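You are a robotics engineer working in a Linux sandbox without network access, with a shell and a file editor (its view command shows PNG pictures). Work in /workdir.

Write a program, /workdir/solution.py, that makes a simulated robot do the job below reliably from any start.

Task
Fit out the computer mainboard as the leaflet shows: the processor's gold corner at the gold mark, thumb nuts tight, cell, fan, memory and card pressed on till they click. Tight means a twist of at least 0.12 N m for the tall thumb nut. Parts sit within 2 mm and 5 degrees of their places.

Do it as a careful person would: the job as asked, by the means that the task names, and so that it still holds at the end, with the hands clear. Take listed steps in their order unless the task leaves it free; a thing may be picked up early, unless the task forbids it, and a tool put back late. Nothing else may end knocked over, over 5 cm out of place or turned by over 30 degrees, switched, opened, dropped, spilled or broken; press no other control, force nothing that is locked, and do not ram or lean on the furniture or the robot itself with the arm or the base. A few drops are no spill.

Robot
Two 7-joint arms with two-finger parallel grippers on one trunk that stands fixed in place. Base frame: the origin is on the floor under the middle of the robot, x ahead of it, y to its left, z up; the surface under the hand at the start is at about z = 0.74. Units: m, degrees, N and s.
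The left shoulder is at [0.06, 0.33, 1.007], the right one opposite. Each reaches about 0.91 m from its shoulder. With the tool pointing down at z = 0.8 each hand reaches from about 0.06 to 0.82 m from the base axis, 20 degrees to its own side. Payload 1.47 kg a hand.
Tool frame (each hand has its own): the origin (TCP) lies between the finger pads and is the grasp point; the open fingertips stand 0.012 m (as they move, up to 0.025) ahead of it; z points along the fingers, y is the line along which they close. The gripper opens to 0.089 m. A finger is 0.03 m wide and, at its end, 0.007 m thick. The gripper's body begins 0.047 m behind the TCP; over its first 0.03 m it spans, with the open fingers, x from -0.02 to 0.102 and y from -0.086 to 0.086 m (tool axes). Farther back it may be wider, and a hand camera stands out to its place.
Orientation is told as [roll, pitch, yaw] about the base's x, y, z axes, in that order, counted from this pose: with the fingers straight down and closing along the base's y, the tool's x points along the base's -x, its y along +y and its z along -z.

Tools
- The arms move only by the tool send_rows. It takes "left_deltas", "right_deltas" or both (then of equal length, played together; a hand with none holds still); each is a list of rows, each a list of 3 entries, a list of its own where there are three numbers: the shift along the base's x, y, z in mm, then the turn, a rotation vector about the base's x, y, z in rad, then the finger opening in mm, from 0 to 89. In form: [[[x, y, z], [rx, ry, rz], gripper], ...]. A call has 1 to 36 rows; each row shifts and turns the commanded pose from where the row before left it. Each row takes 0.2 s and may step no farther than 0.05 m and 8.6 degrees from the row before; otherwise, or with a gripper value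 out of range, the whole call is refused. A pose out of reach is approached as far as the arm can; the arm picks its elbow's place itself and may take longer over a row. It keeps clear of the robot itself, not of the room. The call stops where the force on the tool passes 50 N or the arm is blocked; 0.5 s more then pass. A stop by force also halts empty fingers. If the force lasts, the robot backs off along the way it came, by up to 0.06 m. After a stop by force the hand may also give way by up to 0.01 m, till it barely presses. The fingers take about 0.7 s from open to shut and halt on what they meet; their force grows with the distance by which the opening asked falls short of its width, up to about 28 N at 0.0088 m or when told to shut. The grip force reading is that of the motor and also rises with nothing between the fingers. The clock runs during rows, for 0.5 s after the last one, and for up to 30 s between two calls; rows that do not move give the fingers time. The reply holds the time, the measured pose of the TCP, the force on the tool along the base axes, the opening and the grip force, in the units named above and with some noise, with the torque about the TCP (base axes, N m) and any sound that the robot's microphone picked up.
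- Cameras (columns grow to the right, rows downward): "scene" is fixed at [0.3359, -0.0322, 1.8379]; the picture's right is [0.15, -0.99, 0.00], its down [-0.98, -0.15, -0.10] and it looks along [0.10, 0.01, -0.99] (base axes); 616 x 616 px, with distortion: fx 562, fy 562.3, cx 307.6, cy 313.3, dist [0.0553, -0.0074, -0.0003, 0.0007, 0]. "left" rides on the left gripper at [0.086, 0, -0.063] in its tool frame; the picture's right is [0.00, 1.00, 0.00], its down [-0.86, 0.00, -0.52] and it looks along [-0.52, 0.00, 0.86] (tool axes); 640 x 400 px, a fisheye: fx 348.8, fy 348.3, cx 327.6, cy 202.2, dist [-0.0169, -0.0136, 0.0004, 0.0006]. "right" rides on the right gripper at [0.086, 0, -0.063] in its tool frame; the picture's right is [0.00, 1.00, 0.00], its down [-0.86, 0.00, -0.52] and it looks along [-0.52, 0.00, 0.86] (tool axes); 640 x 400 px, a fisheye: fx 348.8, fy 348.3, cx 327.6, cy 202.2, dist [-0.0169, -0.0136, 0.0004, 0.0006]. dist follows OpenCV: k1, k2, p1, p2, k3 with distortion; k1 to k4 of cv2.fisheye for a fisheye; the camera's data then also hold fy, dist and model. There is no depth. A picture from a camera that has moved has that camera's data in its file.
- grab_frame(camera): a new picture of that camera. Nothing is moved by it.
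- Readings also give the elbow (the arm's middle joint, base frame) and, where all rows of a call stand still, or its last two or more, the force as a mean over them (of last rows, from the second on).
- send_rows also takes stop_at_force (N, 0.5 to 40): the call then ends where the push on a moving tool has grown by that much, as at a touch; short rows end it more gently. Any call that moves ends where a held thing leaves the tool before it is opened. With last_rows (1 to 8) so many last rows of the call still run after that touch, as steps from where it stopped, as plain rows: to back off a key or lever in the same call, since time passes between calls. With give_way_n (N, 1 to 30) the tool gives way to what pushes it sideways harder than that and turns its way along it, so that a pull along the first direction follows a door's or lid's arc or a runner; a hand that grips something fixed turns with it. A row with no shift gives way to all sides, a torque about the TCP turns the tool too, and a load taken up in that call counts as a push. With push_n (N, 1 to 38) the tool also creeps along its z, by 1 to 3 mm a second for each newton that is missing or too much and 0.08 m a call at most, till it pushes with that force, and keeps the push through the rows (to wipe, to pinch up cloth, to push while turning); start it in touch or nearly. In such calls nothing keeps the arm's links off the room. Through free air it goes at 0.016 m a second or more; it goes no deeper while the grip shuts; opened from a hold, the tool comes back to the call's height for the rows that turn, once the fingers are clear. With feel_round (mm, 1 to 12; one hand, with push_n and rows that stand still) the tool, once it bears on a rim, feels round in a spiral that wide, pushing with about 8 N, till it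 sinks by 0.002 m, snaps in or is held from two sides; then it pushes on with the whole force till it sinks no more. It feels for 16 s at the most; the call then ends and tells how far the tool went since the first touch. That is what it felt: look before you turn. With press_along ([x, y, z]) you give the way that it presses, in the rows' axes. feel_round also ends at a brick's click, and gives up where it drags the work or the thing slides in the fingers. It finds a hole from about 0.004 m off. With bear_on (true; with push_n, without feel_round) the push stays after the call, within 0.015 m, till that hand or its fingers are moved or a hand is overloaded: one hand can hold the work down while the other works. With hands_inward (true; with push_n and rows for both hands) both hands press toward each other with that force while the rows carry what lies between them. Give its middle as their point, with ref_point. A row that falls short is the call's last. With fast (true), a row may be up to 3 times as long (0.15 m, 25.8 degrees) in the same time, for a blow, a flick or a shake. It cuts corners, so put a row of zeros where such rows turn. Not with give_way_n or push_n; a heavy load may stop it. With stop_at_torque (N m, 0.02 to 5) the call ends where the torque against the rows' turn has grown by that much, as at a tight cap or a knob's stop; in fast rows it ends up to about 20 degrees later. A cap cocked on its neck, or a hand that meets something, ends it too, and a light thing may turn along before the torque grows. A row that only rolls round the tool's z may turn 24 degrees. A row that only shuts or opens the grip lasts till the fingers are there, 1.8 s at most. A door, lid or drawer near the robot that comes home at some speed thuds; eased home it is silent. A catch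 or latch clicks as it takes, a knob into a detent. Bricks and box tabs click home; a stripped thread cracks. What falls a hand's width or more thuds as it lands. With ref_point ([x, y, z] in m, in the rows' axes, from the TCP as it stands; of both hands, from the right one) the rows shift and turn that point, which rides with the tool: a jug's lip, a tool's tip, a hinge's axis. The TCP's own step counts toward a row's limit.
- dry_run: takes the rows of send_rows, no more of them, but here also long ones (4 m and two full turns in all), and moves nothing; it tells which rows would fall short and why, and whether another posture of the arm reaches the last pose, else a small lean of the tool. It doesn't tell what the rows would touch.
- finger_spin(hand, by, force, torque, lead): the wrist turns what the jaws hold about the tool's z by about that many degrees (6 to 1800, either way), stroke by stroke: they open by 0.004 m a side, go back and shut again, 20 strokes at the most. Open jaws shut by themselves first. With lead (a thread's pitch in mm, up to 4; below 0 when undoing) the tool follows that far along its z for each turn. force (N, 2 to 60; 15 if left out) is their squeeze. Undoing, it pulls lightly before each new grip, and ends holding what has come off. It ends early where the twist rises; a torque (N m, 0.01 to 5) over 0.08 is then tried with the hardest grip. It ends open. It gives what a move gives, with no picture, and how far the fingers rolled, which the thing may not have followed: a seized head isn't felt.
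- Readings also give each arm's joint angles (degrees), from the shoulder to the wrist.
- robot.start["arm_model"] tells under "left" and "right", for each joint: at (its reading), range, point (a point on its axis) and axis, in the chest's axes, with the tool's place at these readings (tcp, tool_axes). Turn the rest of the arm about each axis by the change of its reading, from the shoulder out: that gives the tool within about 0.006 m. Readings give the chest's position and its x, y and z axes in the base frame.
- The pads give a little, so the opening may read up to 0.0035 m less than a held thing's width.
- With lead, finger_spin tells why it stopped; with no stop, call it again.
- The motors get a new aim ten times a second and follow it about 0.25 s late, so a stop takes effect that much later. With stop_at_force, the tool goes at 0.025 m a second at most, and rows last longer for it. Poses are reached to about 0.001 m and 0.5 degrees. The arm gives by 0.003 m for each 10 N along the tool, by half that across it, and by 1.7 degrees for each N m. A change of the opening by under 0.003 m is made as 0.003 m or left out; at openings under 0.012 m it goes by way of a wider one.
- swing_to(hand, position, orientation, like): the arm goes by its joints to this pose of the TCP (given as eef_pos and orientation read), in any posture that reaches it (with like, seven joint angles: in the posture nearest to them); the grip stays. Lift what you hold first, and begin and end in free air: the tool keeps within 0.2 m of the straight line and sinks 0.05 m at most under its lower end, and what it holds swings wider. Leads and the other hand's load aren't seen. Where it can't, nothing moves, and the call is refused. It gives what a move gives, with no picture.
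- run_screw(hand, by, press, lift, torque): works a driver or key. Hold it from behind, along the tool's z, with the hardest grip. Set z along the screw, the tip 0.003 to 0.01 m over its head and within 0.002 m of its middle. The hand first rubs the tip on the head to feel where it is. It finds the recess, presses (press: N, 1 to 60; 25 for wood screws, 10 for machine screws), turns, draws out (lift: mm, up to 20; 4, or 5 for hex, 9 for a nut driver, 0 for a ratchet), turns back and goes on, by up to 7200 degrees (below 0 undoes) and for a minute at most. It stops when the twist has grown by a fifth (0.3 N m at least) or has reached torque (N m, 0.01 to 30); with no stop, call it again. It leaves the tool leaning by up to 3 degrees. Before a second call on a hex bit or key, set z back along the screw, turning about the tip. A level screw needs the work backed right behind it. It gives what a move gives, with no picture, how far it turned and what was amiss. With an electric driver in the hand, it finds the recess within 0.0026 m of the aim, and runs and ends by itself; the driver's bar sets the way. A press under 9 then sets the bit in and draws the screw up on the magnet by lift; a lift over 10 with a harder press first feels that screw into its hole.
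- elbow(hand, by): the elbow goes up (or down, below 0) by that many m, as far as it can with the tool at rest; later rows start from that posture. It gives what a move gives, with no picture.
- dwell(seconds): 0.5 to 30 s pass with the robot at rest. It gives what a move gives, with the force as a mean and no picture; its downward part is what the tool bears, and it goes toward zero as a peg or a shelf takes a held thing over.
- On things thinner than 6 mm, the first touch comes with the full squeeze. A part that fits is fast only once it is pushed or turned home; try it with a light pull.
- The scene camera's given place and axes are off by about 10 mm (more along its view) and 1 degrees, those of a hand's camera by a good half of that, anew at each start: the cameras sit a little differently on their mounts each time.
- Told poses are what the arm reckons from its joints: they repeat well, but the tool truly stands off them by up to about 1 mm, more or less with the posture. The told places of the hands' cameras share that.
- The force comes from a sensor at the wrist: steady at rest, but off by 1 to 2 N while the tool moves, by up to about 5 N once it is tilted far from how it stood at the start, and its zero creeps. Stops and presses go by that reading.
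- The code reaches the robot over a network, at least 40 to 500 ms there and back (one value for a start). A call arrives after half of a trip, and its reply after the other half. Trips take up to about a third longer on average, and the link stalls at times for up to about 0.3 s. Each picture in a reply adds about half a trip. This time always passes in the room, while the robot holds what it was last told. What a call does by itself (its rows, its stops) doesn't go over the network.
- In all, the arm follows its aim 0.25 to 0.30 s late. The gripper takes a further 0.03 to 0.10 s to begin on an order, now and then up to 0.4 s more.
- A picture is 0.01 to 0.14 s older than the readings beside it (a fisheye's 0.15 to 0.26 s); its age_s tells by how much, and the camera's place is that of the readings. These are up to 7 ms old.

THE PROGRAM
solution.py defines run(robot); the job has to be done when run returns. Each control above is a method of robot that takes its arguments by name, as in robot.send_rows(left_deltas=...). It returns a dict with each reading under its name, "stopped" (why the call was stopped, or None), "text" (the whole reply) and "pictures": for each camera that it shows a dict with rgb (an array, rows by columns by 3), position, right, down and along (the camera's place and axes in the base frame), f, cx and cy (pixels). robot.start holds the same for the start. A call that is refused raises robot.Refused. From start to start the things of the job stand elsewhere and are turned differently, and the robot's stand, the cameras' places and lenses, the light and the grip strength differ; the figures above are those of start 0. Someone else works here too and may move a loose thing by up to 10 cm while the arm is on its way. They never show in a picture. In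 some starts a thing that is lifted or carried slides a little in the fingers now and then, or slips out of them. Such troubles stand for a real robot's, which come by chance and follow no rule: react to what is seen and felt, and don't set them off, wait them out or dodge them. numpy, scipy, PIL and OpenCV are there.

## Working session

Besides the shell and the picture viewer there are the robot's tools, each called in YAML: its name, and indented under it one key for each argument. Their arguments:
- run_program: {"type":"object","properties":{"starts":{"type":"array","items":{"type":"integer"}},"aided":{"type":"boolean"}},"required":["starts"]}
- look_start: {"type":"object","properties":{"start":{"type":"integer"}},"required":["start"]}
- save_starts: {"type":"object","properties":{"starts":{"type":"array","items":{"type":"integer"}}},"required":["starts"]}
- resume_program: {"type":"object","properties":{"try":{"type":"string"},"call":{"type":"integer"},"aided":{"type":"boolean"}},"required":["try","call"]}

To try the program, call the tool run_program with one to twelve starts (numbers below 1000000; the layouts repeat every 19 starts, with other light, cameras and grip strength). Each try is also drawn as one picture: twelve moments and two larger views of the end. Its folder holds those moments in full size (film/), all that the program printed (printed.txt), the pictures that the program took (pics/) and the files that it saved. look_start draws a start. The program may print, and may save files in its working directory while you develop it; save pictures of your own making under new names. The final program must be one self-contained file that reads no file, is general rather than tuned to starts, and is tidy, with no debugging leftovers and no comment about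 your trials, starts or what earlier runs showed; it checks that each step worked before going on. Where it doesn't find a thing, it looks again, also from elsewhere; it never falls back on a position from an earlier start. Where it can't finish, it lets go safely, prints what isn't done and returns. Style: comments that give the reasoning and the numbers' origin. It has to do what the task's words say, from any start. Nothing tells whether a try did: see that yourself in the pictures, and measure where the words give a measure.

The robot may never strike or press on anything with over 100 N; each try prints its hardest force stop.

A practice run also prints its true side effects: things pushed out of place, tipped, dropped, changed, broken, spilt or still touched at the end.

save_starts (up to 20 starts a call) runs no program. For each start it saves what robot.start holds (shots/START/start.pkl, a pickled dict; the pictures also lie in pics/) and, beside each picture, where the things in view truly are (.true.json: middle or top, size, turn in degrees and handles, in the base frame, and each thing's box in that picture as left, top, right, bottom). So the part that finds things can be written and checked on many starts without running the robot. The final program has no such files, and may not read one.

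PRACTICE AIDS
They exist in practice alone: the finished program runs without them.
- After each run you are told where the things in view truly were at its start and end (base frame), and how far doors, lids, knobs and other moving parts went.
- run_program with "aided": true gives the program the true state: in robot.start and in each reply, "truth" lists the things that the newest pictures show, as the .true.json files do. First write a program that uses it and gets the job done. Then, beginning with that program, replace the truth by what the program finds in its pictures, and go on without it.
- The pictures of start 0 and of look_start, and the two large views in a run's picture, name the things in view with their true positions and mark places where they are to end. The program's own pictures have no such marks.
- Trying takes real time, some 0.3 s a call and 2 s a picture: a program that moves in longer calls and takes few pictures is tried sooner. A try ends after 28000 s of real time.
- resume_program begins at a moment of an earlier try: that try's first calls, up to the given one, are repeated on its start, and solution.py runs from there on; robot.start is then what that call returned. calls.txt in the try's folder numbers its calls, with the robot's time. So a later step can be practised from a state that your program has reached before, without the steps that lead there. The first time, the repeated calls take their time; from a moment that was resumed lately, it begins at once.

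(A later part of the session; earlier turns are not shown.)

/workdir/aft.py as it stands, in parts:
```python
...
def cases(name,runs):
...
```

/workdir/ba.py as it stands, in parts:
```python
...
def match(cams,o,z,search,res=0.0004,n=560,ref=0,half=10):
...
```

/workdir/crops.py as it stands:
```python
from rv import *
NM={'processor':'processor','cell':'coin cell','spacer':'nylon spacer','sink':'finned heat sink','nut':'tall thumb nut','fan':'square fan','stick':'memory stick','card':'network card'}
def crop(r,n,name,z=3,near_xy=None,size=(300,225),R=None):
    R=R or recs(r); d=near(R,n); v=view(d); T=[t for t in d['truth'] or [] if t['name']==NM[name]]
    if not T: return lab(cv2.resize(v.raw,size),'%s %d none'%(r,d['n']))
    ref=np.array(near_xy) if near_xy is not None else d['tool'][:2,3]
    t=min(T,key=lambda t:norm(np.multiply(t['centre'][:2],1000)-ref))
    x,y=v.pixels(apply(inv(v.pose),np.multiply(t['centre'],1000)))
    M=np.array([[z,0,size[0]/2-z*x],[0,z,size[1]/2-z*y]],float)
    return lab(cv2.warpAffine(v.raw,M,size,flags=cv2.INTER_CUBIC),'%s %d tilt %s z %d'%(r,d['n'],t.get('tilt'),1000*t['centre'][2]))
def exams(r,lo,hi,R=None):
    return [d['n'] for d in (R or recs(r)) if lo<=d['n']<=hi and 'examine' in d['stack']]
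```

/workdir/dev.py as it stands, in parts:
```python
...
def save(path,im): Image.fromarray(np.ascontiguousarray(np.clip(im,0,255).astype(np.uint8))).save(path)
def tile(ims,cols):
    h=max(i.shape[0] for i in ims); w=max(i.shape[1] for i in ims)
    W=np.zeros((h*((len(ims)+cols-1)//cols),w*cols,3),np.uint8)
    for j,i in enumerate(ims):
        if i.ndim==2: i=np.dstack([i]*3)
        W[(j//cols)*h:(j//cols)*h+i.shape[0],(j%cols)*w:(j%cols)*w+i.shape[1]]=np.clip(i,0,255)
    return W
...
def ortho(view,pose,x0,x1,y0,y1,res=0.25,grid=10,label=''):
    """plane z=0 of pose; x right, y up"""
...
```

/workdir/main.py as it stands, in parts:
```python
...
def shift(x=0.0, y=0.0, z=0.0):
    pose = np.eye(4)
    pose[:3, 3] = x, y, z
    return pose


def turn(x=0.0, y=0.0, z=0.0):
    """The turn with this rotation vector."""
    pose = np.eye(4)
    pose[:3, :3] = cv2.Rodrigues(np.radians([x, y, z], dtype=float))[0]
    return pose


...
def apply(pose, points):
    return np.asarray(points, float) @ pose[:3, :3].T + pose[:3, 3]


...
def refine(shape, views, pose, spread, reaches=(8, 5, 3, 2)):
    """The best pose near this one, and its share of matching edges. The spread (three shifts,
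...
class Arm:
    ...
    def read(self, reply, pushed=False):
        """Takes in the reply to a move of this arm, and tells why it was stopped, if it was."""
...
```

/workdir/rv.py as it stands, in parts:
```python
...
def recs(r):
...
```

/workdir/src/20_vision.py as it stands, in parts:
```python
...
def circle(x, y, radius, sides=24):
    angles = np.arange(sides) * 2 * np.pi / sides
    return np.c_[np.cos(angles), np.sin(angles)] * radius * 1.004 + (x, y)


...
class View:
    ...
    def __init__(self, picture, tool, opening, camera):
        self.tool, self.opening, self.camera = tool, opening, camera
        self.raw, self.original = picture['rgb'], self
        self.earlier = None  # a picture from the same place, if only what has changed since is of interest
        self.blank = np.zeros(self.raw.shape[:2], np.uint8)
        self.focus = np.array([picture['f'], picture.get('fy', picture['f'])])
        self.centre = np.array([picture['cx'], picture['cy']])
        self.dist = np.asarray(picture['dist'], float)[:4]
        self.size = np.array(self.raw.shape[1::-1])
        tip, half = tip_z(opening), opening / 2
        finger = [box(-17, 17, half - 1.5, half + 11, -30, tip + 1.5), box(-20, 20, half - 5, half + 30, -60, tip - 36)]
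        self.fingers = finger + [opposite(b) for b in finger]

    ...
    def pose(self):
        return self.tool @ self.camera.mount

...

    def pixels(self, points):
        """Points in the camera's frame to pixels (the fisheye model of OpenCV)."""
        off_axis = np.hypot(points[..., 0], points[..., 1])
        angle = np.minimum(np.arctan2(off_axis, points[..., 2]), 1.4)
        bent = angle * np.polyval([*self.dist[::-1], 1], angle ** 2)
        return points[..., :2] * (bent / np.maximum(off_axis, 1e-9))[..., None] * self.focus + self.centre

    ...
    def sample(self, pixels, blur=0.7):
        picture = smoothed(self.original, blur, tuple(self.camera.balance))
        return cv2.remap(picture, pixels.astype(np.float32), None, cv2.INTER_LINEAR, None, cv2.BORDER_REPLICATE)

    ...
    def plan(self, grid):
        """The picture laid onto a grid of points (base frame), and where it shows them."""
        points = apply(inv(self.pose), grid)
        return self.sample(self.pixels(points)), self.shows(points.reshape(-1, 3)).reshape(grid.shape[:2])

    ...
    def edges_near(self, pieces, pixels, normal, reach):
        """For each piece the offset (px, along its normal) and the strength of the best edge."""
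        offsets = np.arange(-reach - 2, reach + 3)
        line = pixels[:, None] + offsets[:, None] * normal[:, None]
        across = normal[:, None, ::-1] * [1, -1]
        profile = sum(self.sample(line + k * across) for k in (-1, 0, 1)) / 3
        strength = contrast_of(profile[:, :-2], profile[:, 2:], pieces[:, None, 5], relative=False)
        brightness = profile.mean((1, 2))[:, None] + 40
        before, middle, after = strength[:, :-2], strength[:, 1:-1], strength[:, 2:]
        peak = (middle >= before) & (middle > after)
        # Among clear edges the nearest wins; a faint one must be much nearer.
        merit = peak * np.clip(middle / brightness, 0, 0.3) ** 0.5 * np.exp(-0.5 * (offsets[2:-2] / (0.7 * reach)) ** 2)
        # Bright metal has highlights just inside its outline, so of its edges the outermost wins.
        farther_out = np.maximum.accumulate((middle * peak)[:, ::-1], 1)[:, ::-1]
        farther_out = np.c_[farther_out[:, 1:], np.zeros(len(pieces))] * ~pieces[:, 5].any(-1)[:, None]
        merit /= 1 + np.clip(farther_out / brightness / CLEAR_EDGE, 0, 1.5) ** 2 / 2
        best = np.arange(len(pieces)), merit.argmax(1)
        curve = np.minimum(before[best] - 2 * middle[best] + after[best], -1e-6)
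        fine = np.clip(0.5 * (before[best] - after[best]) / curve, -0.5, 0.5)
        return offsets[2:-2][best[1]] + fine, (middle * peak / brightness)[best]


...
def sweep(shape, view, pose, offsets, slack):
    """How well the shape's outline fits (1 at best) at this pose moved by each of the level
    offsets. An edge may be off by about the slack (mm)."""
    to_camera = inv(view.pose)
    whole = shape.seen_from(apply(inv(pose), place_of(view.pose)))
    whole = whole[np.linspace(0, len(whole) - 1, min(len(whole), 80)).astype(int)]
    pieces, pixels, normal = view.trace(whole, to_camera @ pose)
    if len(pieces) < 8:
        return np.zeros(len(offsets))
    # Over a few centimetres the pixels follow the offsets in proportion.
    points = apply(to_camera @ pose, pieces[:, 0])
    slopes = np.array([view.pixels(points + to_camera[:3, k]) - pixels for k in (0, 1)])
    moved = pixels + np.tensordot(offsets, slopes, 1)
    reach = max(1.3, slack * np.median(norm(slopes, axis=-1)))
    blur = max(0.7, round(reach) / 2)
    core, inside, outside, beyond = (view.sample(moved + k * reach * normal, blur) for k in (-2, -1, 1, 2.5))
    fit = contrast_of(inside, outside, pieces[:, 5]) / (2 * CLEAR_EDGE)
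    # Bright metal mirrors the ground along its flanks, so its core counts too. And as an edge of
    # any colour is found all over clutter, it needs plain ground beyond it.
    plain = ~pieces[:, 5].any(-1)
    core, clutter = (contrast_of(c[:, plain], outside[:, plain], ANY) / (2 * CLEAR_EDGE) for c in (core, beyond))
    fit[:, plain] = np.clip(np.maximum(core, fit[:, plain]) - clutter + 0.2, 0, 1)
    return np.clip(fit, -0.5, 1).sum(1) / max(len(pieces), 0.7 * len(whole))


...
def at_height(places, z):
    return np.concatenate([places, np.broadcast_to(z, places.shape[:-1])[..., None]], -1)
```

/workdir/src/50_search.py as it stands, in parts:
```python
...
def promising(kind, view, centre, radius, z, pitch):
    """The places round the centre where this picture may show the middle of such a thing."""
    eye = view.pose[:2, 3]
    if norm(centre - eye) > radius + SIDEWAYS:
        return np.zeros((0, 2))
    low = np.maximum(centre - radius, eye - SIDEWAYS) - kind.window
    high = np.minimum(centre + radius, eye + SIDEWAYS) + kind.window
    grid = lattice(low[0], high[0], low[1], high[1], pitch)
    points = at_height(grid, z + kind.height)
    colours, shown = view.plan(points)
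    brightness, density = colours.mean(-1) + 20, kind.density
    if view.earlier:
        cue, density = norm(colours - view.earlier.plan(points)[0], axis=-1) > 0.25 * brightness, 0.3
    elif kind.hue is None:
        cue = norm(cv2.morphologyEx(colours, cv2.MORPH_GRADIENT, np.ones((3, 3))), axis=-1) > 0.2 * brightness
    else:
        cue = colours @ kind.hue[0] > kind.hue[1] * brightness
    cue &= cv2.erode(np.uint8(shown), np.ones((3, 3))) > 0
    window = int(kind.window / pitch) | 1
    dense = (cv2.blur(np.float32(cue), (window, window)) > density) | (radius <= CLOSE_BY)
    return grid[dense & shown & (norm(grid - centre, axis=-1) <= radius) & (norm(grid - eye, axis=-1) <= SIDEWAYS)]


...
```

View /workdir/v/a.png

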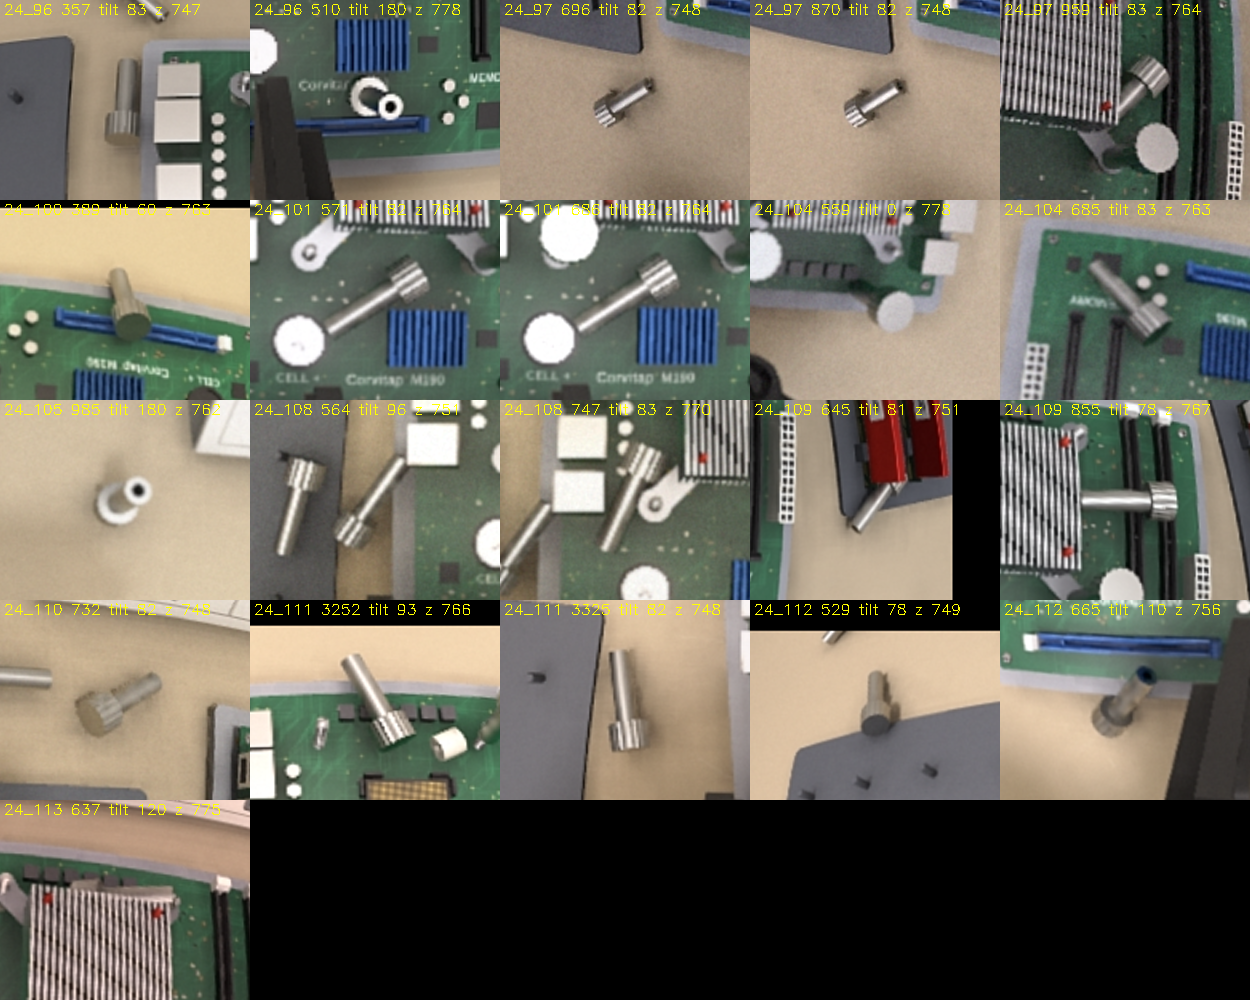

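```bash
cd /workdir; cat > st.py <<'E'
import sys,re
r,s=sys.argv[1].split('_'); lo,hi=int(sys.argv[2]),int(sys.argv[3]); pat=sys.argv[4] if len(sys.argv)>4 else 'DROP|GIVEUP|DONE|setback|PLAN|examine|note|hold|put_down|seek|find'
n=0
for l in open('runs/%03d_start%s/log.txt'%(int(r),s)):
    m=re.match(r'#(\d+)',l)
    if m: n=int(m.group(1))
    elif lo<=n<=hi and re.match('@ ('+pat+')',l):
        l=re.sub(r'\s+',' ',l[2:]).replace('[ ','[').replace(' ]',']').replace('thumb ','').replace('memory ','').replace('setback the ','! ').replace('TRUE-mid','T').replace(' than it seemed','')
        l=re.sub(r' \d+s \d\d:\d\d:\d\d','',l); l=re.sub(r' to \[[^]]*\]','',l)
        print(n,l[:175])
E
python3 st.py 24_97 954 1040; echo; python3 st.py 24_101 560 780; echo; python3 st.py 24_104 680 730
```

```text
954 ! nut has slipped out of the fingers 
954 seek nut [727.3 3.6 857.6] 
965 note True nut [674.9 42.8 813.2] yaw -33.4 tilt 75.2 share 0.62 ev 57 rest 4B T [-14.6 -20.8 -25.9] tilt 0 yaw 15.0 
965 find_on_board nut True 18s 
965 PLAN nut [689.6 26.8 818.9] left g10(O w10 c0.0) > g6(F w18 c2.7) cost 6.8 
970 examine nut [691.7 13.7 817.7] yaw -101.9 tilt 103.6 share 0.58 ev 36 rest 4B T [-22.4 -28.8 -19.4] tilt 0 yaw 15.0 moved [7.8 8.1 -6.6] 
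970 ! nut lies otherwise 
970 PLAN nut [697.4 34.8 812.4] left g30(O w10 c2.7) > g6(F w18 c2.7) cost 5.6 
975 examine nut [704.9 7.6 823.3] yaw 76.6 tilt 80.7 share 0.66 ev 47 rest 4B T [-27.4 -23.7 -33.9] tilt 0 yaw 15.0 moved [5. -5.1 14.5] 
975 ! nut lies otherwise 
975 PLAN nut [702.4 29.7 826.9] right g24(O w10 c0.0) > g4(F w18 c1.3) cost 4.7 
982 examine nut [693.3 36.4 822.5] yaw -13.3 tilt 74.3 share 0.56 ev 31 rest 4B T [-38.6 -22.6 -35.6] tilt 0 yaw 15.0 moved [11.2 -1.1 1.7] 
982 ! nut lies otherwise 
982 PLAN nut [713.6 28.6 828.6] right g24(O w10 c0.0) > g4(F w18 c1.3) cost 3.0 
987 examine nut [682.3 13.4 837.4] yaw 69.5 tilt 82.7 share 0.51 ev 27 rest 4B T [-3.4 -29.4 -47.2] tilt 0 yaw 15.0 moved [-35.2 6.8 11.6] 
987 ! nut lies otherwise 
987 PLAN nut [678.4 35.4 840.2] right g24(O w10 c0.0) > g4(F w18 c1.3) cost 3.3 
992 examine nut [661.8 31.7 844.8] yaw 6.1 tilt 76.1 share 0.54 ev 14 rest 4B T [-8.5 -23.5 -57.2] tilt 0 yaw 15.0 moved [5.2 -5.9 9.9] 
992 ! nut lies otherwise 
992 PLAN nut [683.5 29.5 850.2] right g10(O w10 c0.0) > g4(F w18 c1.3) cost 3.2 
997 examine nut [668.3 25.3 841.] yaw 6.8 tilt 86.0 share 0.52 ev 28 rest 4B T [-15.7 -18.6 -49.5] tilt 0 yaw 15.0 moved [7.2 -5. -7.6] 
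997 ! nut lies otherwise 
997 PLAN nut [690.7 24.6 842.5] right g10(O w10 c0.0) > g4(F w18 c1.3) cost 2.7 
1002 examine nut [678.4 19.2 847.7] yaw -101.1 tilt 90.4 share 0.53 ev 26 rest 4B T [-25.8 -15.1 -54.6] tilt 0 yaw 15.0 moved [10.1 -3.5 5.] 
1002 ! nut lies otherwise 
1002 PLAN nut [700.8 21.1 847.6] right g14(O w10 c1.3) > g4(F w18 c1.3) cost 4.0 
1007 examine nut [683.6 23.1 846.8] yaw -8.0 tilt 76.0 share 0.59 ev 33 rest 4B T [-30.4 -17.4 -59.2] tilt 0 yaw 15.0 moved [4.7 2.3 4.6] 
1011 hold False 0.0 of 9.8 
1013 ! fingers did not get hold of the nut 
1013 seek nut [705.4 23.4 852.2] 
1024 note True nut [755.4 -128.1 773.4] yaw 93.4 tilt 89.5 share 0.61 ev 59 rest 4B T [-29.9 123.2 -9.6] tilt 83 yaw 46.0 
1024 find_on_board nut True 23s 
1024 PLAN nut [732.9 -128.2 773.6] right g85(M w18 c1.3) STAGE cost 17.3 
1031 examine None moved None 
1031 ! nut is not where it was 
1031 seek nut [732.9 -128.2 773.6] 

564 DROP nut at [-52.9 -42.6 75.7] 
566 ! nut has slipped out of the fingers 
566 seek nut [598.9 166. 854.4] 
577 note True nut [648.6 140.1 777.6] yaw 164.0 tilt 71.8 share 0.67 ev 65 rest 4B T [-49.6 -8.3 -20.6] tilt 82 yaw -144.0 
577 find_on_board nut True 10s 
577 PLAN nut [657.4 322.7 751.] left g28(O w10 c1.3) > g4(F w18 c1.3) cost 3.1 
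582 examine nut [665.4 302.3 748.5] yaw 100.8 tilt 83.5 share 0.76 ev 65 rest 0 T [0.2 -0.9 -0.] tilt 83 yaw -8.0 moved [2.4 1.2 0.] 
586 hold True 9.7 of 9.8 [-0.2 0. -1.2] 
600 hold True 18.1 of 17.7 [-0.1 0. 0.3] 
620 DONE nut 
620 PLAN nut [703.9 446.5 751.6] left g80(S w18 c0.0) STAGE cost 10.9 
627 examine nut [704.3 424.2 748.7] yaw 92.0 tilt 82.7 share 0.74 ev 65 rest 0 T [-0. -0.5 -0.6] tilt 83 yaw -154.0 moved [-0.9 0. 0.] 
631 hold True 17.6 of 17.7 [-0.5 -0. -0.1] 
633 put_down 
642 seek nut [400.5 -0.4 747.7] 
650 note True nut [416.1 -16.3 744.4] yaw 141.3 tilt 83.2 share 0.68 ev 56 rest 2 T [-0.3 -0.5 -0.1] tilt 83 yaw -112.0 
650 PLAN nut [400.3 -0.5 747.1] right g28(O w10 c1.3) > g0(F w18 c0.0) cost 2.8 
655 examine nut [415.6 -16.7 744.2] yaw 142.8 tilt 83.1 share 0.79 ev 71 rest 2 T [0.2 -0.1 0.1] tilt 83 yaw -112.0 moved [-0.5 -0.4 -0.1] 
659 hold True 9.7 of 9.8 [0.2 0. -2.] 
672 hold True 17.6 of 17.7 [0.1 0. 1.2] 
681 DROP nut at [103.1 -24.8 80.2] 
683 ! nut has slipped out of the fingers 
683 seek nut [609.5 27.6 857.9] 
692 note True nut [673. -76. 766.8] yaw -179.8 tilt 83.5 share 0.64 ev 64 rest 4B T [-58. 107.1 2.7] tilt 93 yaw 165.0 
692 find_on_board nut True 17s 
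692 PLAN stick [648.4 -79.3 762.8] right g70(F w7 c3.2) STAGE cost 43.4 
699 examine None moved None 
699 ! stick is not where it was 
699 seek stick [648.4 -79.3 762.8] 
705 find stick False 0s 
705 PLAN nut [651. -72.1 769.3] right g24(O w10 c0.0) > g0(F w18 c0.0) cost 0.6 
710 examine nut [670.3 -69.9 756.5] yaw -132.9 tilt 88.3 share 0.48 ev 24 rest 4B T [-54.8 104.7 14.9] tilt 93 yaw 165.0 moved [-3.2 2.5 -12.2] 
710 ! nut lies otherwise 
710 PLAN nut [647.8 -69.7 757.1] right g24(O w10 c0.0) > g0(F w18 c0.0) cost 3.0 
715 examine nut [613.3 -81.2 755.5] yaw -165.4 tilt 106.3 share 0.50 ev 23 rest 4B T [-41.9 117.8 22.8] tilt 93 yaw 165.0 moved [-12.9 -13.1 -7.9] 
715 ! nut lies otherwise 
715 PLAN nut [634.9 -82.8 753.2] right g16(O w10 c2.7) > g0(F w18 c0.0) cost 6.1 
720 examine None moved None 
720 ! nut is not where it was 
720 seek nut [634.9 -82.8 753.2] 
726 note True nut [661.3 -85.7 749.3] yaw -0.6 tilt 88.2 share 0.46 ev 19 rest 2 T [-90.8 121. 22.] tilt 93 yaw 165.0 
726 PLAN nut [683.8 -86. 750.] left g44(O w10 c3.7) > g4(F w18 c1.3) cost 12.1 
733 examine None moved None 
733 ! nut is not where it was 
733 seek nut [683.8 -86. 750.] 
741 note False nut [705.7 -133.2 744.] yaw -0.2 tilt 4.7 share 0.47 ev 5 rest 3 T [-112.9 166.4 5.6] tilt 93 yaw 165.0 
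741 note False nut [605.3 -72. 748.2] yaw -177.8 tilt 81.9 share 0.47 ev 7 rest 2 T [10. 107.6 20.6] tilt 93 yaw 165.0 
741 note False nut [605.5 -72. 748.5] yaw -178.4 tilt 82.3 share 0.46 ev 7 rest 2 T [9.8 107.6 20.5] tilt 93 yaw 165.0 
741 find nut False 4s 
752 note True nut [584.2 14.1 776.7] yaw -169.5 tilt 93.9 share 0.59 ev 56 rest 4B T [4.5 -1.1 -3.2] tilt 93 yaw 165.0 
752 find_on_board nut True 11s 

680 DROP nut at [-7.1 24.7 87.7] 
682 ! nut has slipped out of the fingers 
682 seek nut [662.7 121.8 865.9] 
691 note True nut [647.9 184.8 783.1] yaw -162.5 tilt 105.3 share 0.59 ev 63 rest 4B T [49.5 -33.7 -14.2] tilt 83 yaw -79.0 
691 find_on_board nut True 9s 
691 PLAN nut [669.5 182.7 777.2] left g10(O w10 c0.0) > g6(F w18 c2.7) cost 5.4 
696 examine nut [653.6 191.3 773.1] yaw 12.6 tilt 78.9 share 0.57 ev 34 rest 4B T [43.5 -39.6 -14.4] tilt 83 yaw -79.0 moved [6. 5.9 0.2] 
696 ! nut lies otherwise 
696 PLAN nut [675.5 188.6 777.4] left g28(O w10 c1.3) > g6(F w18 c2.7) cost 7.1 
701 examine nut [649.6 194. 766.2] yaw 15.4 tilt 73.4 share 0.60 ev 42 rest 4B T [48.3 -40.4 -9.6] tilt 83 yaw -79.0 moved [-4.8 0.8 -4.8] 
701 ! nut lies otherwise 
701 PLAN nut [670.7 189.4 772.6] left g66(S w18 c0.0) STAGE cost 13.2 
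706 examine nut [695.2 187.9 769.9] yaw -75.3 tilt 93.2 share 0.69 ev 53 rest 4B T [46.1 -41.7 -5.7] tilt 83 yaw -79.0 moved [2.2 1.3 -3.9] 
706 ! nut lies otherwise 
706 PLAN nut [672.9 190.7 768.7] left g80(S w18 c0.0) STAGE cost 14.7 
711 examine nut [697. 179.1 775.6] yaw -83.1 tilt 90.2 share 0.63 ev 49 rest 4B T [44.4 -32.6 -12.6] tilt 83 yaw -79.0 moved [1.7 -9.1 6.9] 
711 ! nut lies otherwise 
711 PLAN nut [674.6 181.6 775.6] left g24(O w10 c0.0) > g6(F w18 c2.7) cost 3.4 
716 examine nut [697.4 179.5 775.2] yaw -67.6 tilt 91.1 share 0.63 ev 46 rest 4B T [44. -33.1 -11.8] tilt 83 yaw -79.0 moved [0.4 0.5 -0.8] 
720 hold False 0.0 of 9.8 
722 ! fingers did not get hold of the nut 
722 seek nut [675. 182.1 774.8] 
```

```bash
cd /workdir; python3 aft.py fan 1.2; cp v/a.png v/a1.png; python3 aft.py stick 0.9; cp v/a.png v/a2.png; python3 aft.py card 0.9; cp v/a.png v/a3.png; python3 aft.py sink 1; python3 -c "
from dev import *
save('v/a.png',np.vstack([np.array(Image.open('v/%s.png'%n)) for n in ('a1','a2','a3','a')]))"
```

```text
24_96 916 from [12. 31. 82.] to [45. 30. 12.] tilt 10 roll 33
24_97 1347 from [151.  58. 168.] to [173.  59.  -1.] tilt 9 roll 22
24_100 762 from [-169.   24.   72.] to [-194.   25.   -7.] tilt 3 roll 25
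24_104 831 from [-214.    2.  108.] to [-242.    1.   12.] tilt 29 roll 28
24_109 1040 from [99. 16. 84.] to [130.   8.  12.] tilt 90 roll 32
24_111 3444 from [67. 13. 89.] to [157. -19.  -6.] tilt 176 roll 95
24_113 1129 from [112.  11.  90.] to [139.  -3.   2.] tilt 15 roll 31
24_96 1350 from [ 26. -38. 123.] to [-195. -189.  -13.] tilt 90 roll 268
24_97 1523 from [77. 31. 83.] to [63.  4. 17.] tilt 7 roll 30
24_100 899 from [-132.   97.   72.] to [-126.   71.  -13.] tilt 90 roll 26
24_101 1234 from [ 143. -106.   67.] to [164. -77. -10.] tilt 90 roll 36
24_104 971 from [54. 22. 99.] to [47. 48. 20.] tilt 83 roll 26
24_104 1222 from [-132.  233.   50.] to [-169.  252.  -13.] tilt 90 roll 41
24_108 1413 from [105. -70.  68.] to [137. -47. -13.] tilt 90 roll 39
24_109 1670 from [75. 14. 78.] to [70. 18. 22.] tilt 16 roll 6
24_110 1095 from [ 50.  12. 102.] to [52. -9. 12.] tilt 90 roll 22
24_111 4662 from [ 43. -12. 103.] to [ 41. -15.  11.] tilt 82 roll 4
24_113 1233 from [54. 13. 85.] to [55.  2. 12.] tilt 90 roll 11
24_100 1024 from [-51. -50. 110.] to [-83. -36.   2.] tilt 90 roll 35
24_101 1478 from [-25. -77.  66.] to [-34. -65.   9.] tilt 87 roll 15
24_104 1429 from [-52. -61. 129.] to [-205.  -29.   21.] tilt 176 roll 156
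24_108 1601 from [-31. -58.  64.] to [  2. -68.  11.] tilt 90 roll 35
24_113 2538 from [  63. -259.   54.] to [  56. -263.   -5.] tilt 91 roll 8
24_96 296 from [23.  4. 76.] to [ 52. -18.  35.] tilt 16 roll 36
24_97 611 from [ 115. -122.   69.] to [ 133. -144.    3.] tilt 0 roll 28
24_101 386 from [-2. 25. 68.] to [ 9. 31. 24.] tilt 13 roll 13
24_105 724 from [42.  4. 62.] to [56. -1. 25.] tilt 3 roll 15
24_108 504 from [ 20. -25.  68.] to [ 31. -46.  26.] tilt 5 roll 24
24_110 650 from [ 230. -217.   24.] to [ 231. -217.    3.] tilt 0 roll 1
24_110 670 from [19. 11. 85.] to [54. -6. 26.] tilt 3 roll 38
24_111 693 from [13. 13. 73.] to [55. -2. 26.] tilt 3 roll 44
24_113 508 from [ 60. -12.  60.] to [117. -52.  14.] tilt 15 roll 69
```

View /workdir/v/a.png

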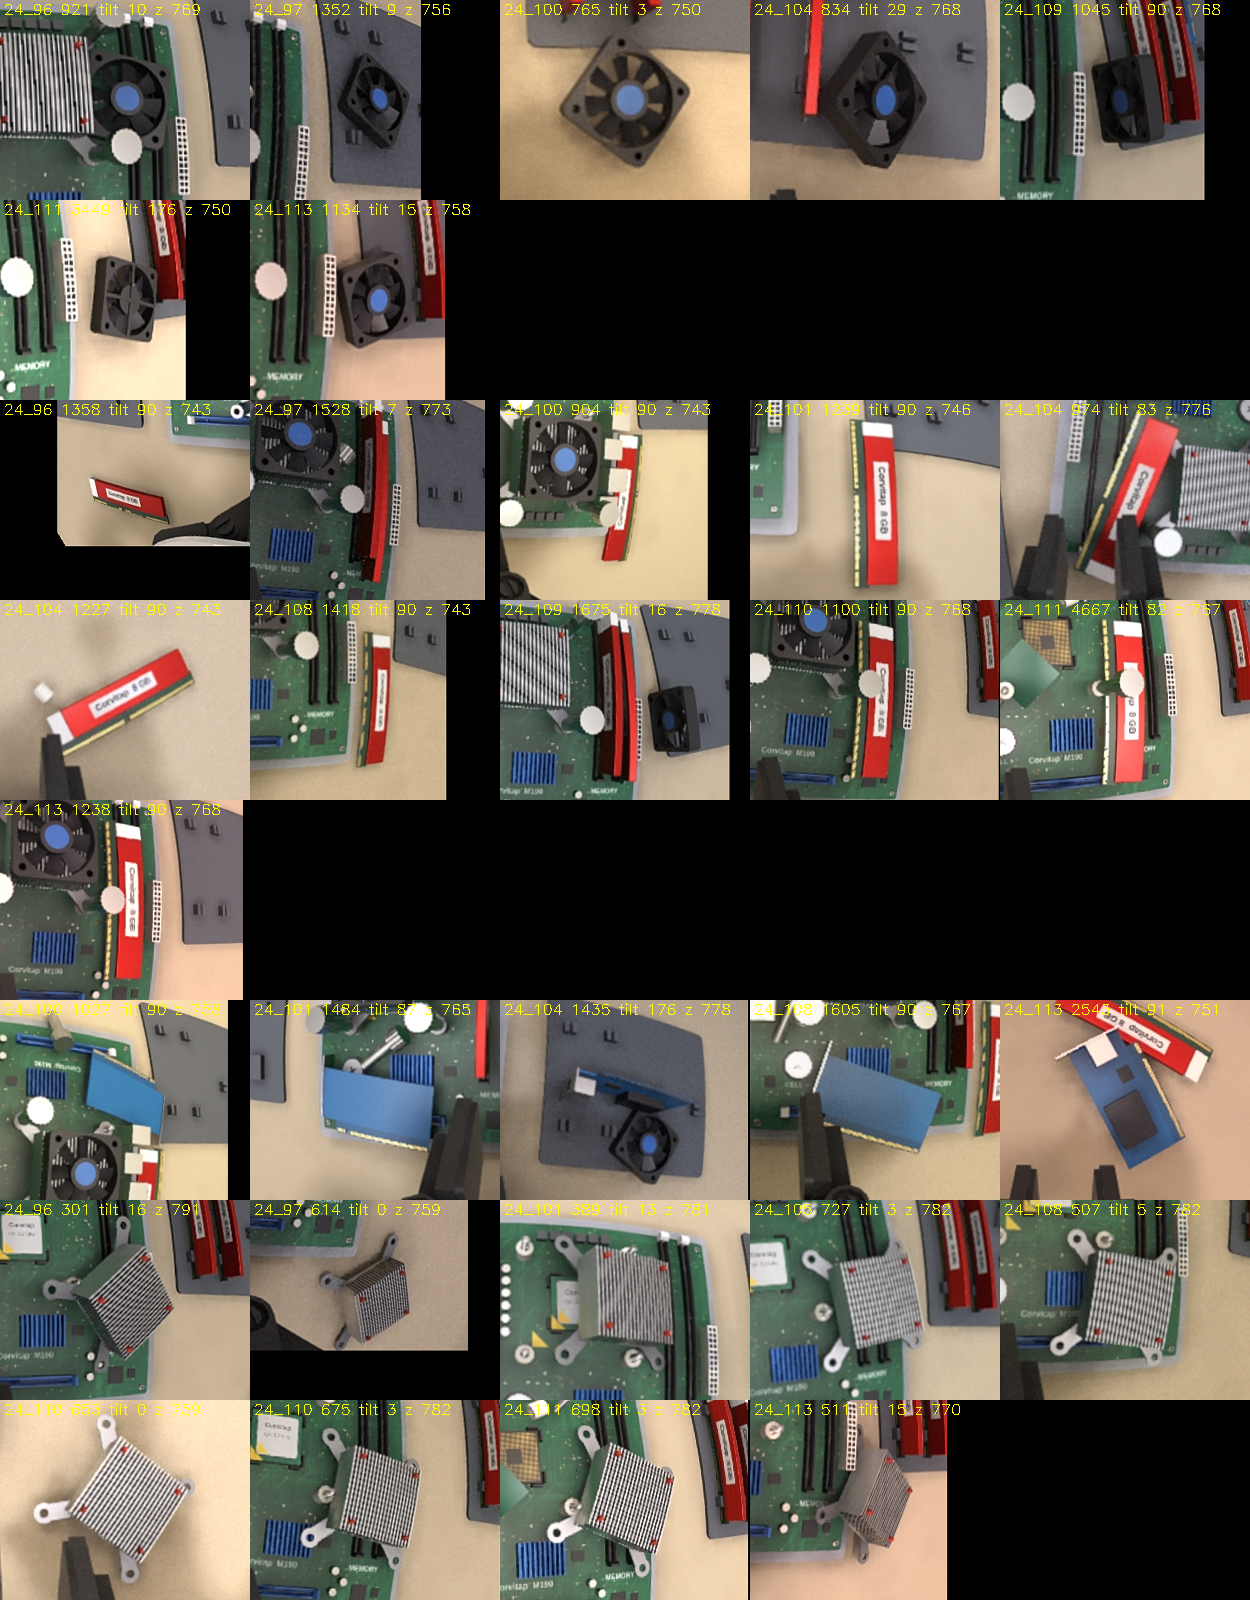

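```bash
cd /workdir; cp -r src src_024; python3 - <<'E'
import re
p='src/20_vision.py'; s=open(p).read()
s=s.replace("""        self.earlier = None  # a picture from the same place, if only what has changed since is of interest
""","""        self.changed = None  # a mask, if only what has changed since an earlier picture is of interest
""")
s=s.replace('''    def pixels(self, points):
        """Points in''','''    def since(self, earlier, z):
        """The same view, in which only what is new counts. The earlier one is from nearly the
        same place; the two are laid over each other for things at about this height."""
        grid = np.float32(np.indices(self.size)).T
        lens = np.c_[np.diag([*self.focus, 1])[:, :2], [*self.centre, 1]]
        rays = at_height(cv2.fisheye.undistortPoints(grid.reshape(-1, 1, 2), lens, self.dist).reshape(grid.shape), 1.0)
        points = rays * (z - self.pose[2, 3]) / (rays @ self.pose[2, :3])[..., None]
        before = earlier.pixels(apply(inv(earlier.pose) @ self.pose, points))
        now, before = self.sample(grid), np.array([earlier.sample(before + slip) for slip in circle(0, 0, 0.7, 4)])
        change = norm(now - np.clip(now, before.min(0), before.max(0)), axis=-1) > 0.16 * (now.mean(-1) + 20)
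        view = copy.copy(self)
        view.changed = cv2.dilate(np.float32(cv2.blur(np.float32(change), (3, 3)) > 0.5), np.ones((5, 5)))
        return view

    def is_new(self, pixels):
        """1 where these pixels show something that counts, else 0."""
        return 1.0 if self.changed is None else cv2.remap(self.changed, np.float32(pixels), None, cv2.INTER_NEAREST)

    def pixels(self, points):
        """Points in''')
s=s.replace("""        peak = (middle >= before) & (middle > after)
""","""        peak = ((middle >= before) & (middle > after)) * self.is_new(line[:, 2:-2])
""")
s=s.replace("""    return np.clip(fit, -0.5, 1).sum(1) / max""","""    return (np.clip(fit, -0.5, 1) * view.is_new(moved)).sum(1) / max""")
open(p,'w').write(s)
p='src/50_search.py'; s=open(p).read()
s=s.replace("""    if view.earlier:
        cue, density = norm(colours - view.earlier.plan(points)[0], axis=-1) > 0.25 * brightness, 0.3
""","""    if view.changed is not None:
        cue, density = view.is_new(view.pixels(apply(inv(view.pose), points))) > 0, 0.4
""")
open(p,'w').write(s)
E
cat > ob.py <<'E'
"""on-board search benchmark"""
from aft import *
RUNS=['24_%d'%s for s in (96,97,100,101,104,105,108,109,110,111,112,113)]
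FULL={'processor':'processor','cell':'cell','spacer':'spacer','sink':'heat sink','nut':'thumb nut','fan':'fan','stick':'memory stick','card':'card'}
def triples(name,runs=RUNS):
    for r,n,p,R,best in cases(name,runs):
        now=[d for d in R if n<d['n']<n+14 and 'find_on_board' in d['stack']][:3]
        ref=[d for d in R if d['n']<n and 'look_over_board' in d['stack'] and 'find_on_board' not in d['stack']][-3:]
        if len(now)==3 and len(ref)==3 and best: yield r,n,now,ref,best
E
python3 - <<'E'
from ob import *
ims=[]
for r,n,now,ref,best in triples('nut',['24_97','24_104','24_113']):
    if n in (954,682,634):
        for a,b in list(zip(now,ref))[:2]:
            t=time.time(); v=view(a).since(view(b),770); print(time.time()-t)
            im=v.raw*(0.35+0.65*v.changed[...,None]); im[...,0]+=60*v.changed; ims.append(im)
save('v/a.png',tile(ims,2))
E
```

```text
0.07961130142211914
0.05984926223754883
0.06597042083740234
0.06144261360168457
0.06547832489013672
0.05955243110656738
```

View /workdir/v/a.png

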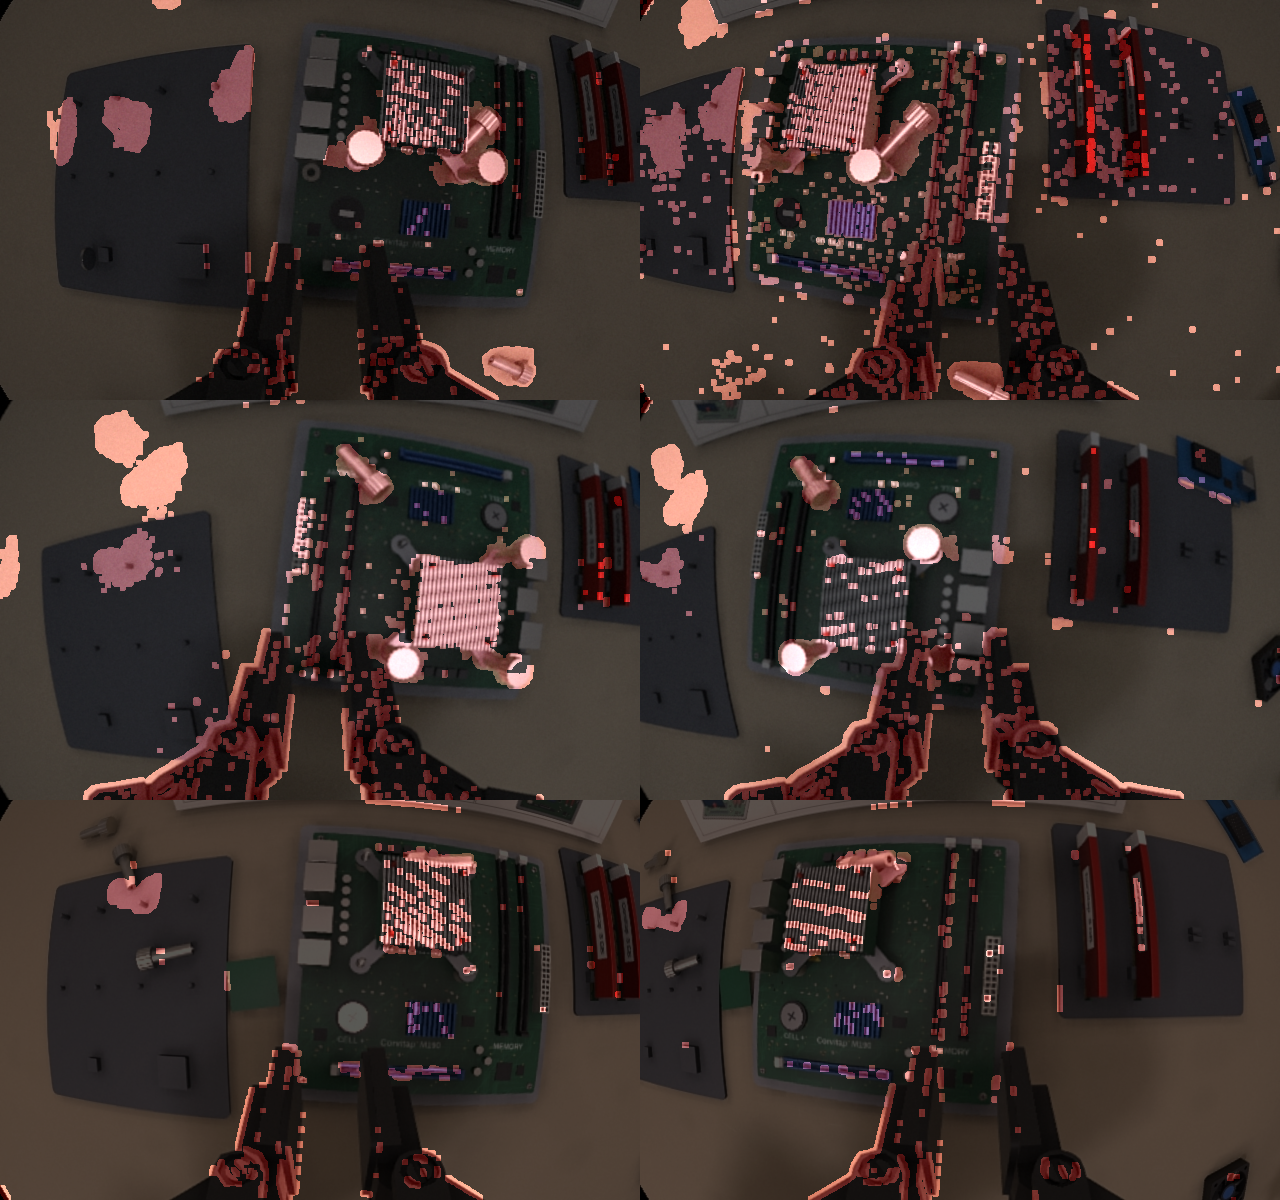

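```bash
cd /workdir; python3 - <<'E'
p='src/20_vision.py'; s=open(p).read()
a=s.index("        now, before = self.sample(grid)"); b=s.index("        return view\n\n    def is_new")
s=s[:a]+'''        # Fine fins flicker from picture to picture, and the arm may sway by a pixel.
        now, before = self.sample(grid, 1.6), np.array([earlier.sample(before + slip, 1.6) for slip in circle(0, 0, 1.3, 6)])
        change = norm(now - np.clip(now, before.min(0), before.max(0)), axis=-1) > 0.14 * (now.mean(-1) + 20)
        view = copy.copy(self)
        view.changed = cv2.dilate(np.float32(cv2.blur(np.float32(change), (7, 7)) > 0.55), np.ones((7, 7)))
'''+s[b:]
open(p,'w').write(s)
E
python3 - <<'E'
from ob import *
ims=[]
for name,runs,ns in (('nut',['24_97','24_104','24_113'],(954,682,634)),('spacer',['24_110','24_105'],(589,337)),('processor',['24_111'],(106,))):
  for r,n,now,ref,best in triples(name,runs):
    if n in ns:
        for a,b in list(zip(now,ref))[:2]:
            v=view(a).since(view(b),770)
            im=v.raw*(0.45+0.55*v.changed[...,None]); im[...,0]+=60*v.changed; ims.append(im[:320,160:480])
save('v/a.png',tile(ims,4))
E
```

```text
(no output)
```

View /workdir/v/a.png

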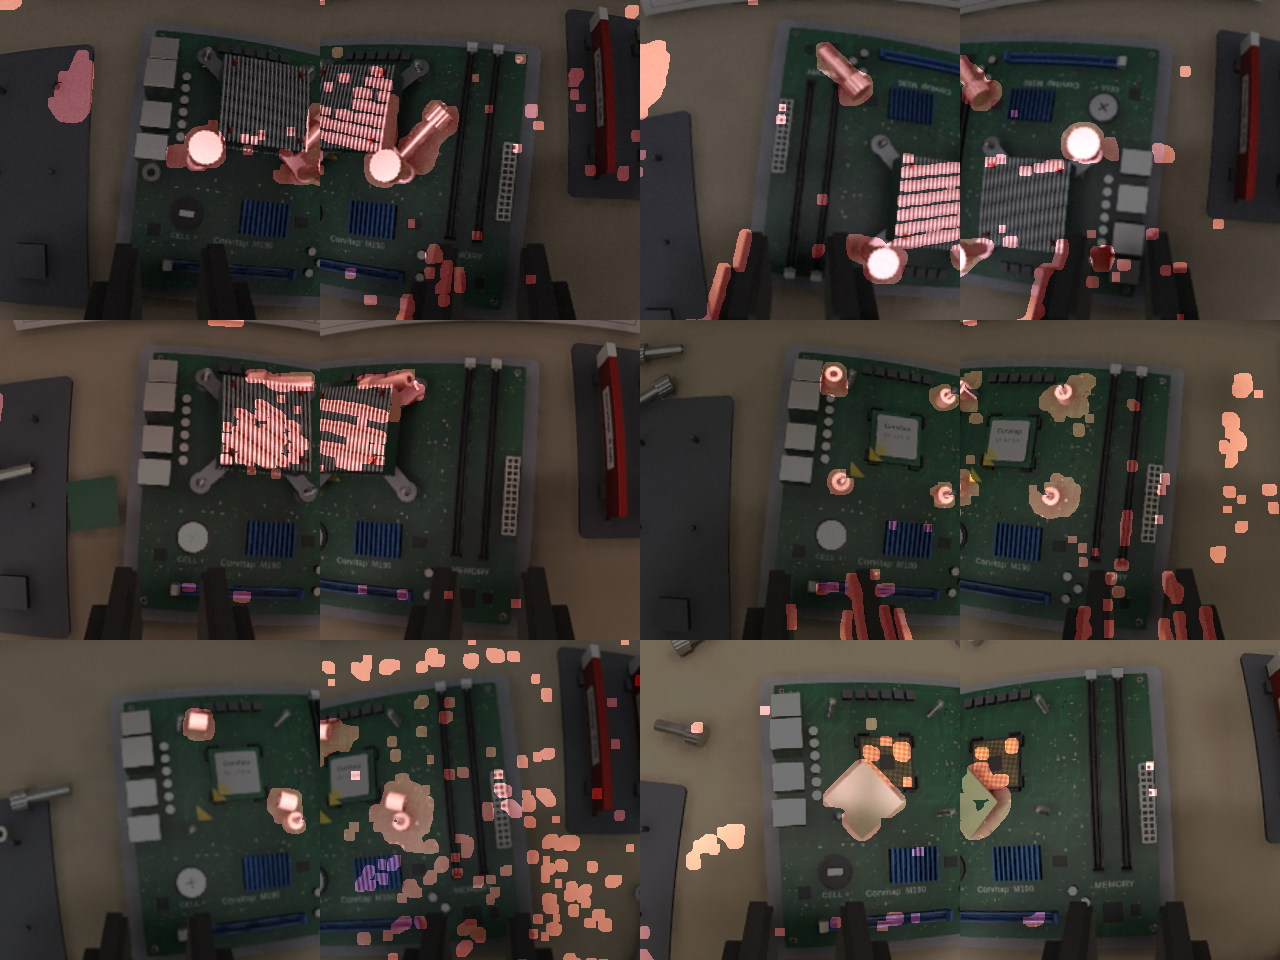

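```bash
cd /workdir; python3 - <<'E'
p='src/20_vision.py'; s=open(p).read()
a=s.index("        # Fine fins flicker"); b=s.index("        return view\n\n    def is_new")
s=s[:a]+'''        # The arm may sway by a pixel, and fine fins flicker from picture to picture.
        now, then = self.sample(grid, 1.6), np.array([earlier.sample(before + slip, 1.6) for slip in circle(0, 0, 1.3, 6)])
        grain = np.minimum(*(cv2.blur(norm(view.sample(at) - view.sample(at, 1.6), axis=-1), (7, 7))
                             for view, at in ((self, grid), (earlier, before))))
        change = norm(now - np.clip(now, then.min(0), then.max(0)), axis=-1) > 0.14 * (now.mean(-1) + 20) + 2 * grain
        view = copy.copy(self)
        view.changed = cv2.dilate(np.float32(cv2.blur(np.float32(change), (7, 7)) > 0.55), np.ones((7, 7)))
'''+s[b:]
open(p,'w').write(s)
E
cat > t1.py <<'E'
from ob import *
ims=[]
for name,runs,ns in (('nut',['24_97','24_104','24_113'],(954,682,634)),('spacer',['24_110','24_105'],(589,337)),('processor',['24_111'],(106,))):
  for r,n,now,ref,best in triples(name,runs):
    if n in ns:
        for a,b in list(zip(now,ref))[:2]:
            v=view(a).since(view(b),770)
            im=v.raw*(0.45+0.55*v.changed[...,None]); im[...,0]+=60*v.changed; ims.append(im[:260,190:490])
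save('v/a.png',tile(ims,4))
E
python3 t1.py
```

```text
(no output)
```

View /workdir/v/a.png

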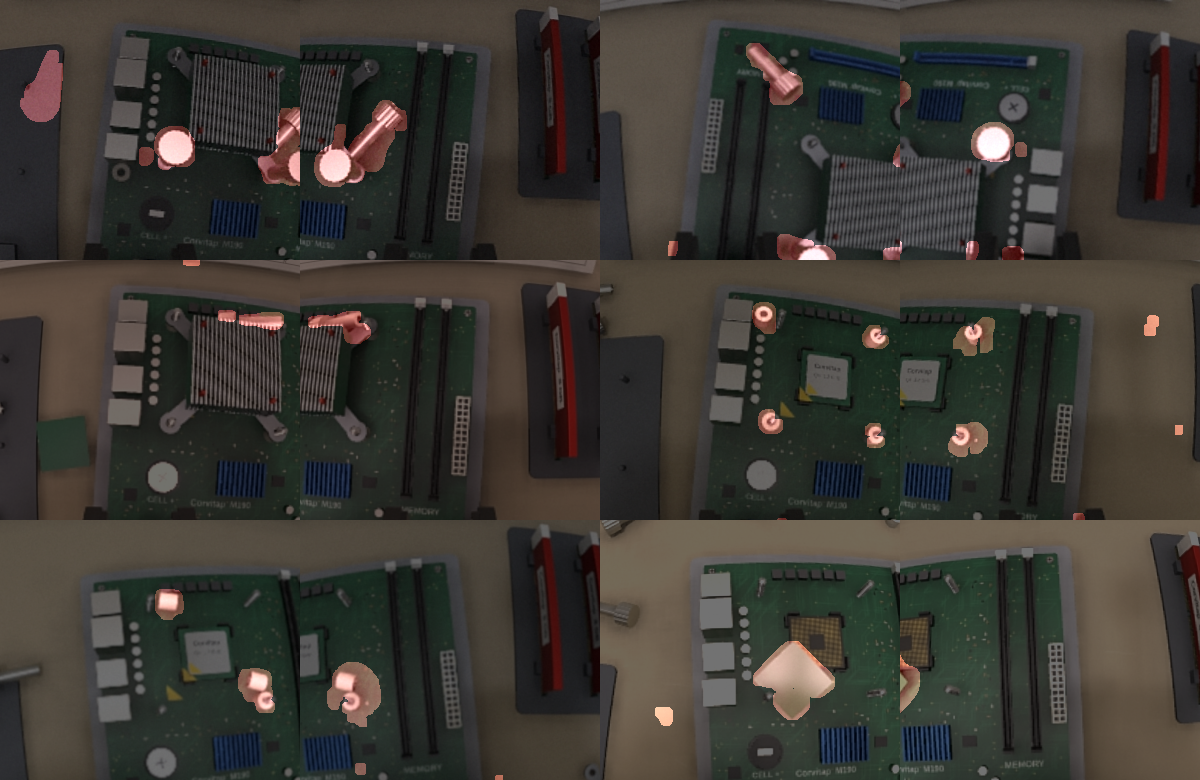

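```bash
cd /workdir; python3 - <<'E'
from crops import *
R=recs('24_96'); ims=[]
ds=[d for d in R if 'examine' in d['stack'] and d['n']>1190 and d['n']<1345]
print([d['n'] for d in ds])
import collections
for tgt in ((429,0),(429,160)):
    V=[view(d) for d in ds if norm(d['tool'][:2,3]-tgt)<110]
    t=min((t for t in V[0].d['truth'] if t['name']=='memory stick'),key=lambda t:norm(np.multiply(t['centre'][:2],1000)-tgt)); c=np.multiply(t['centre'],1000)
    fits=[refine(STICK.shape,V[:8],shift(*c[:2],740)@turn(z=t['yaw']+q)@rest,[3,3,0.3,0.3,0.3,3]) for q in (0,90,180,270) for rest in STICK_FLAT]
    pose,sh=max(fits,key=lambda f:f[1]); print(len(V),sh,[round(f[1],2) for f in fits])
    up=np.sign(pose[2,0]); F=pose@shift(x=0.7*up)@np.array([[0,0,up,0],[up,0,0,0],[0,1,0,0],[0,0,0,1.]])
    for v in V[:3]: ims.append(ortho(v,F,-72,72,-6,38,0.125,5 if v is V[0] else 0,'up %d'%up))
save('v/a.png',tile([ims[0],ims[2],ims[4]],1))
E
```

```text
[1193, 1195, 1201, 1203, 1236, 1238, 1252, 1254, 1257, 1259, 1264, 1266, 1269, 1271, 1276, 1278, 1281, 1283, 1288, 1290, 1295, 1297, 1300, 1302, 1305, 1307, 1310, 1312]
18 0.27474658645076894 [np.float64(0.01), np.float64(0.01), np.float64(0.06), np.float64(0.23), np.float64(0.01), np.float64(0.01), np.float64(0.27), np.float64(0.16)]
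5 0.26425840703781805 [np.float64(0.01), np.float64(0.0), np.float64(0.1), np.float64(0.26), np.float64(0.0), np.float64(0.01), np.float64(0.24), np.float64(0.2)]
```

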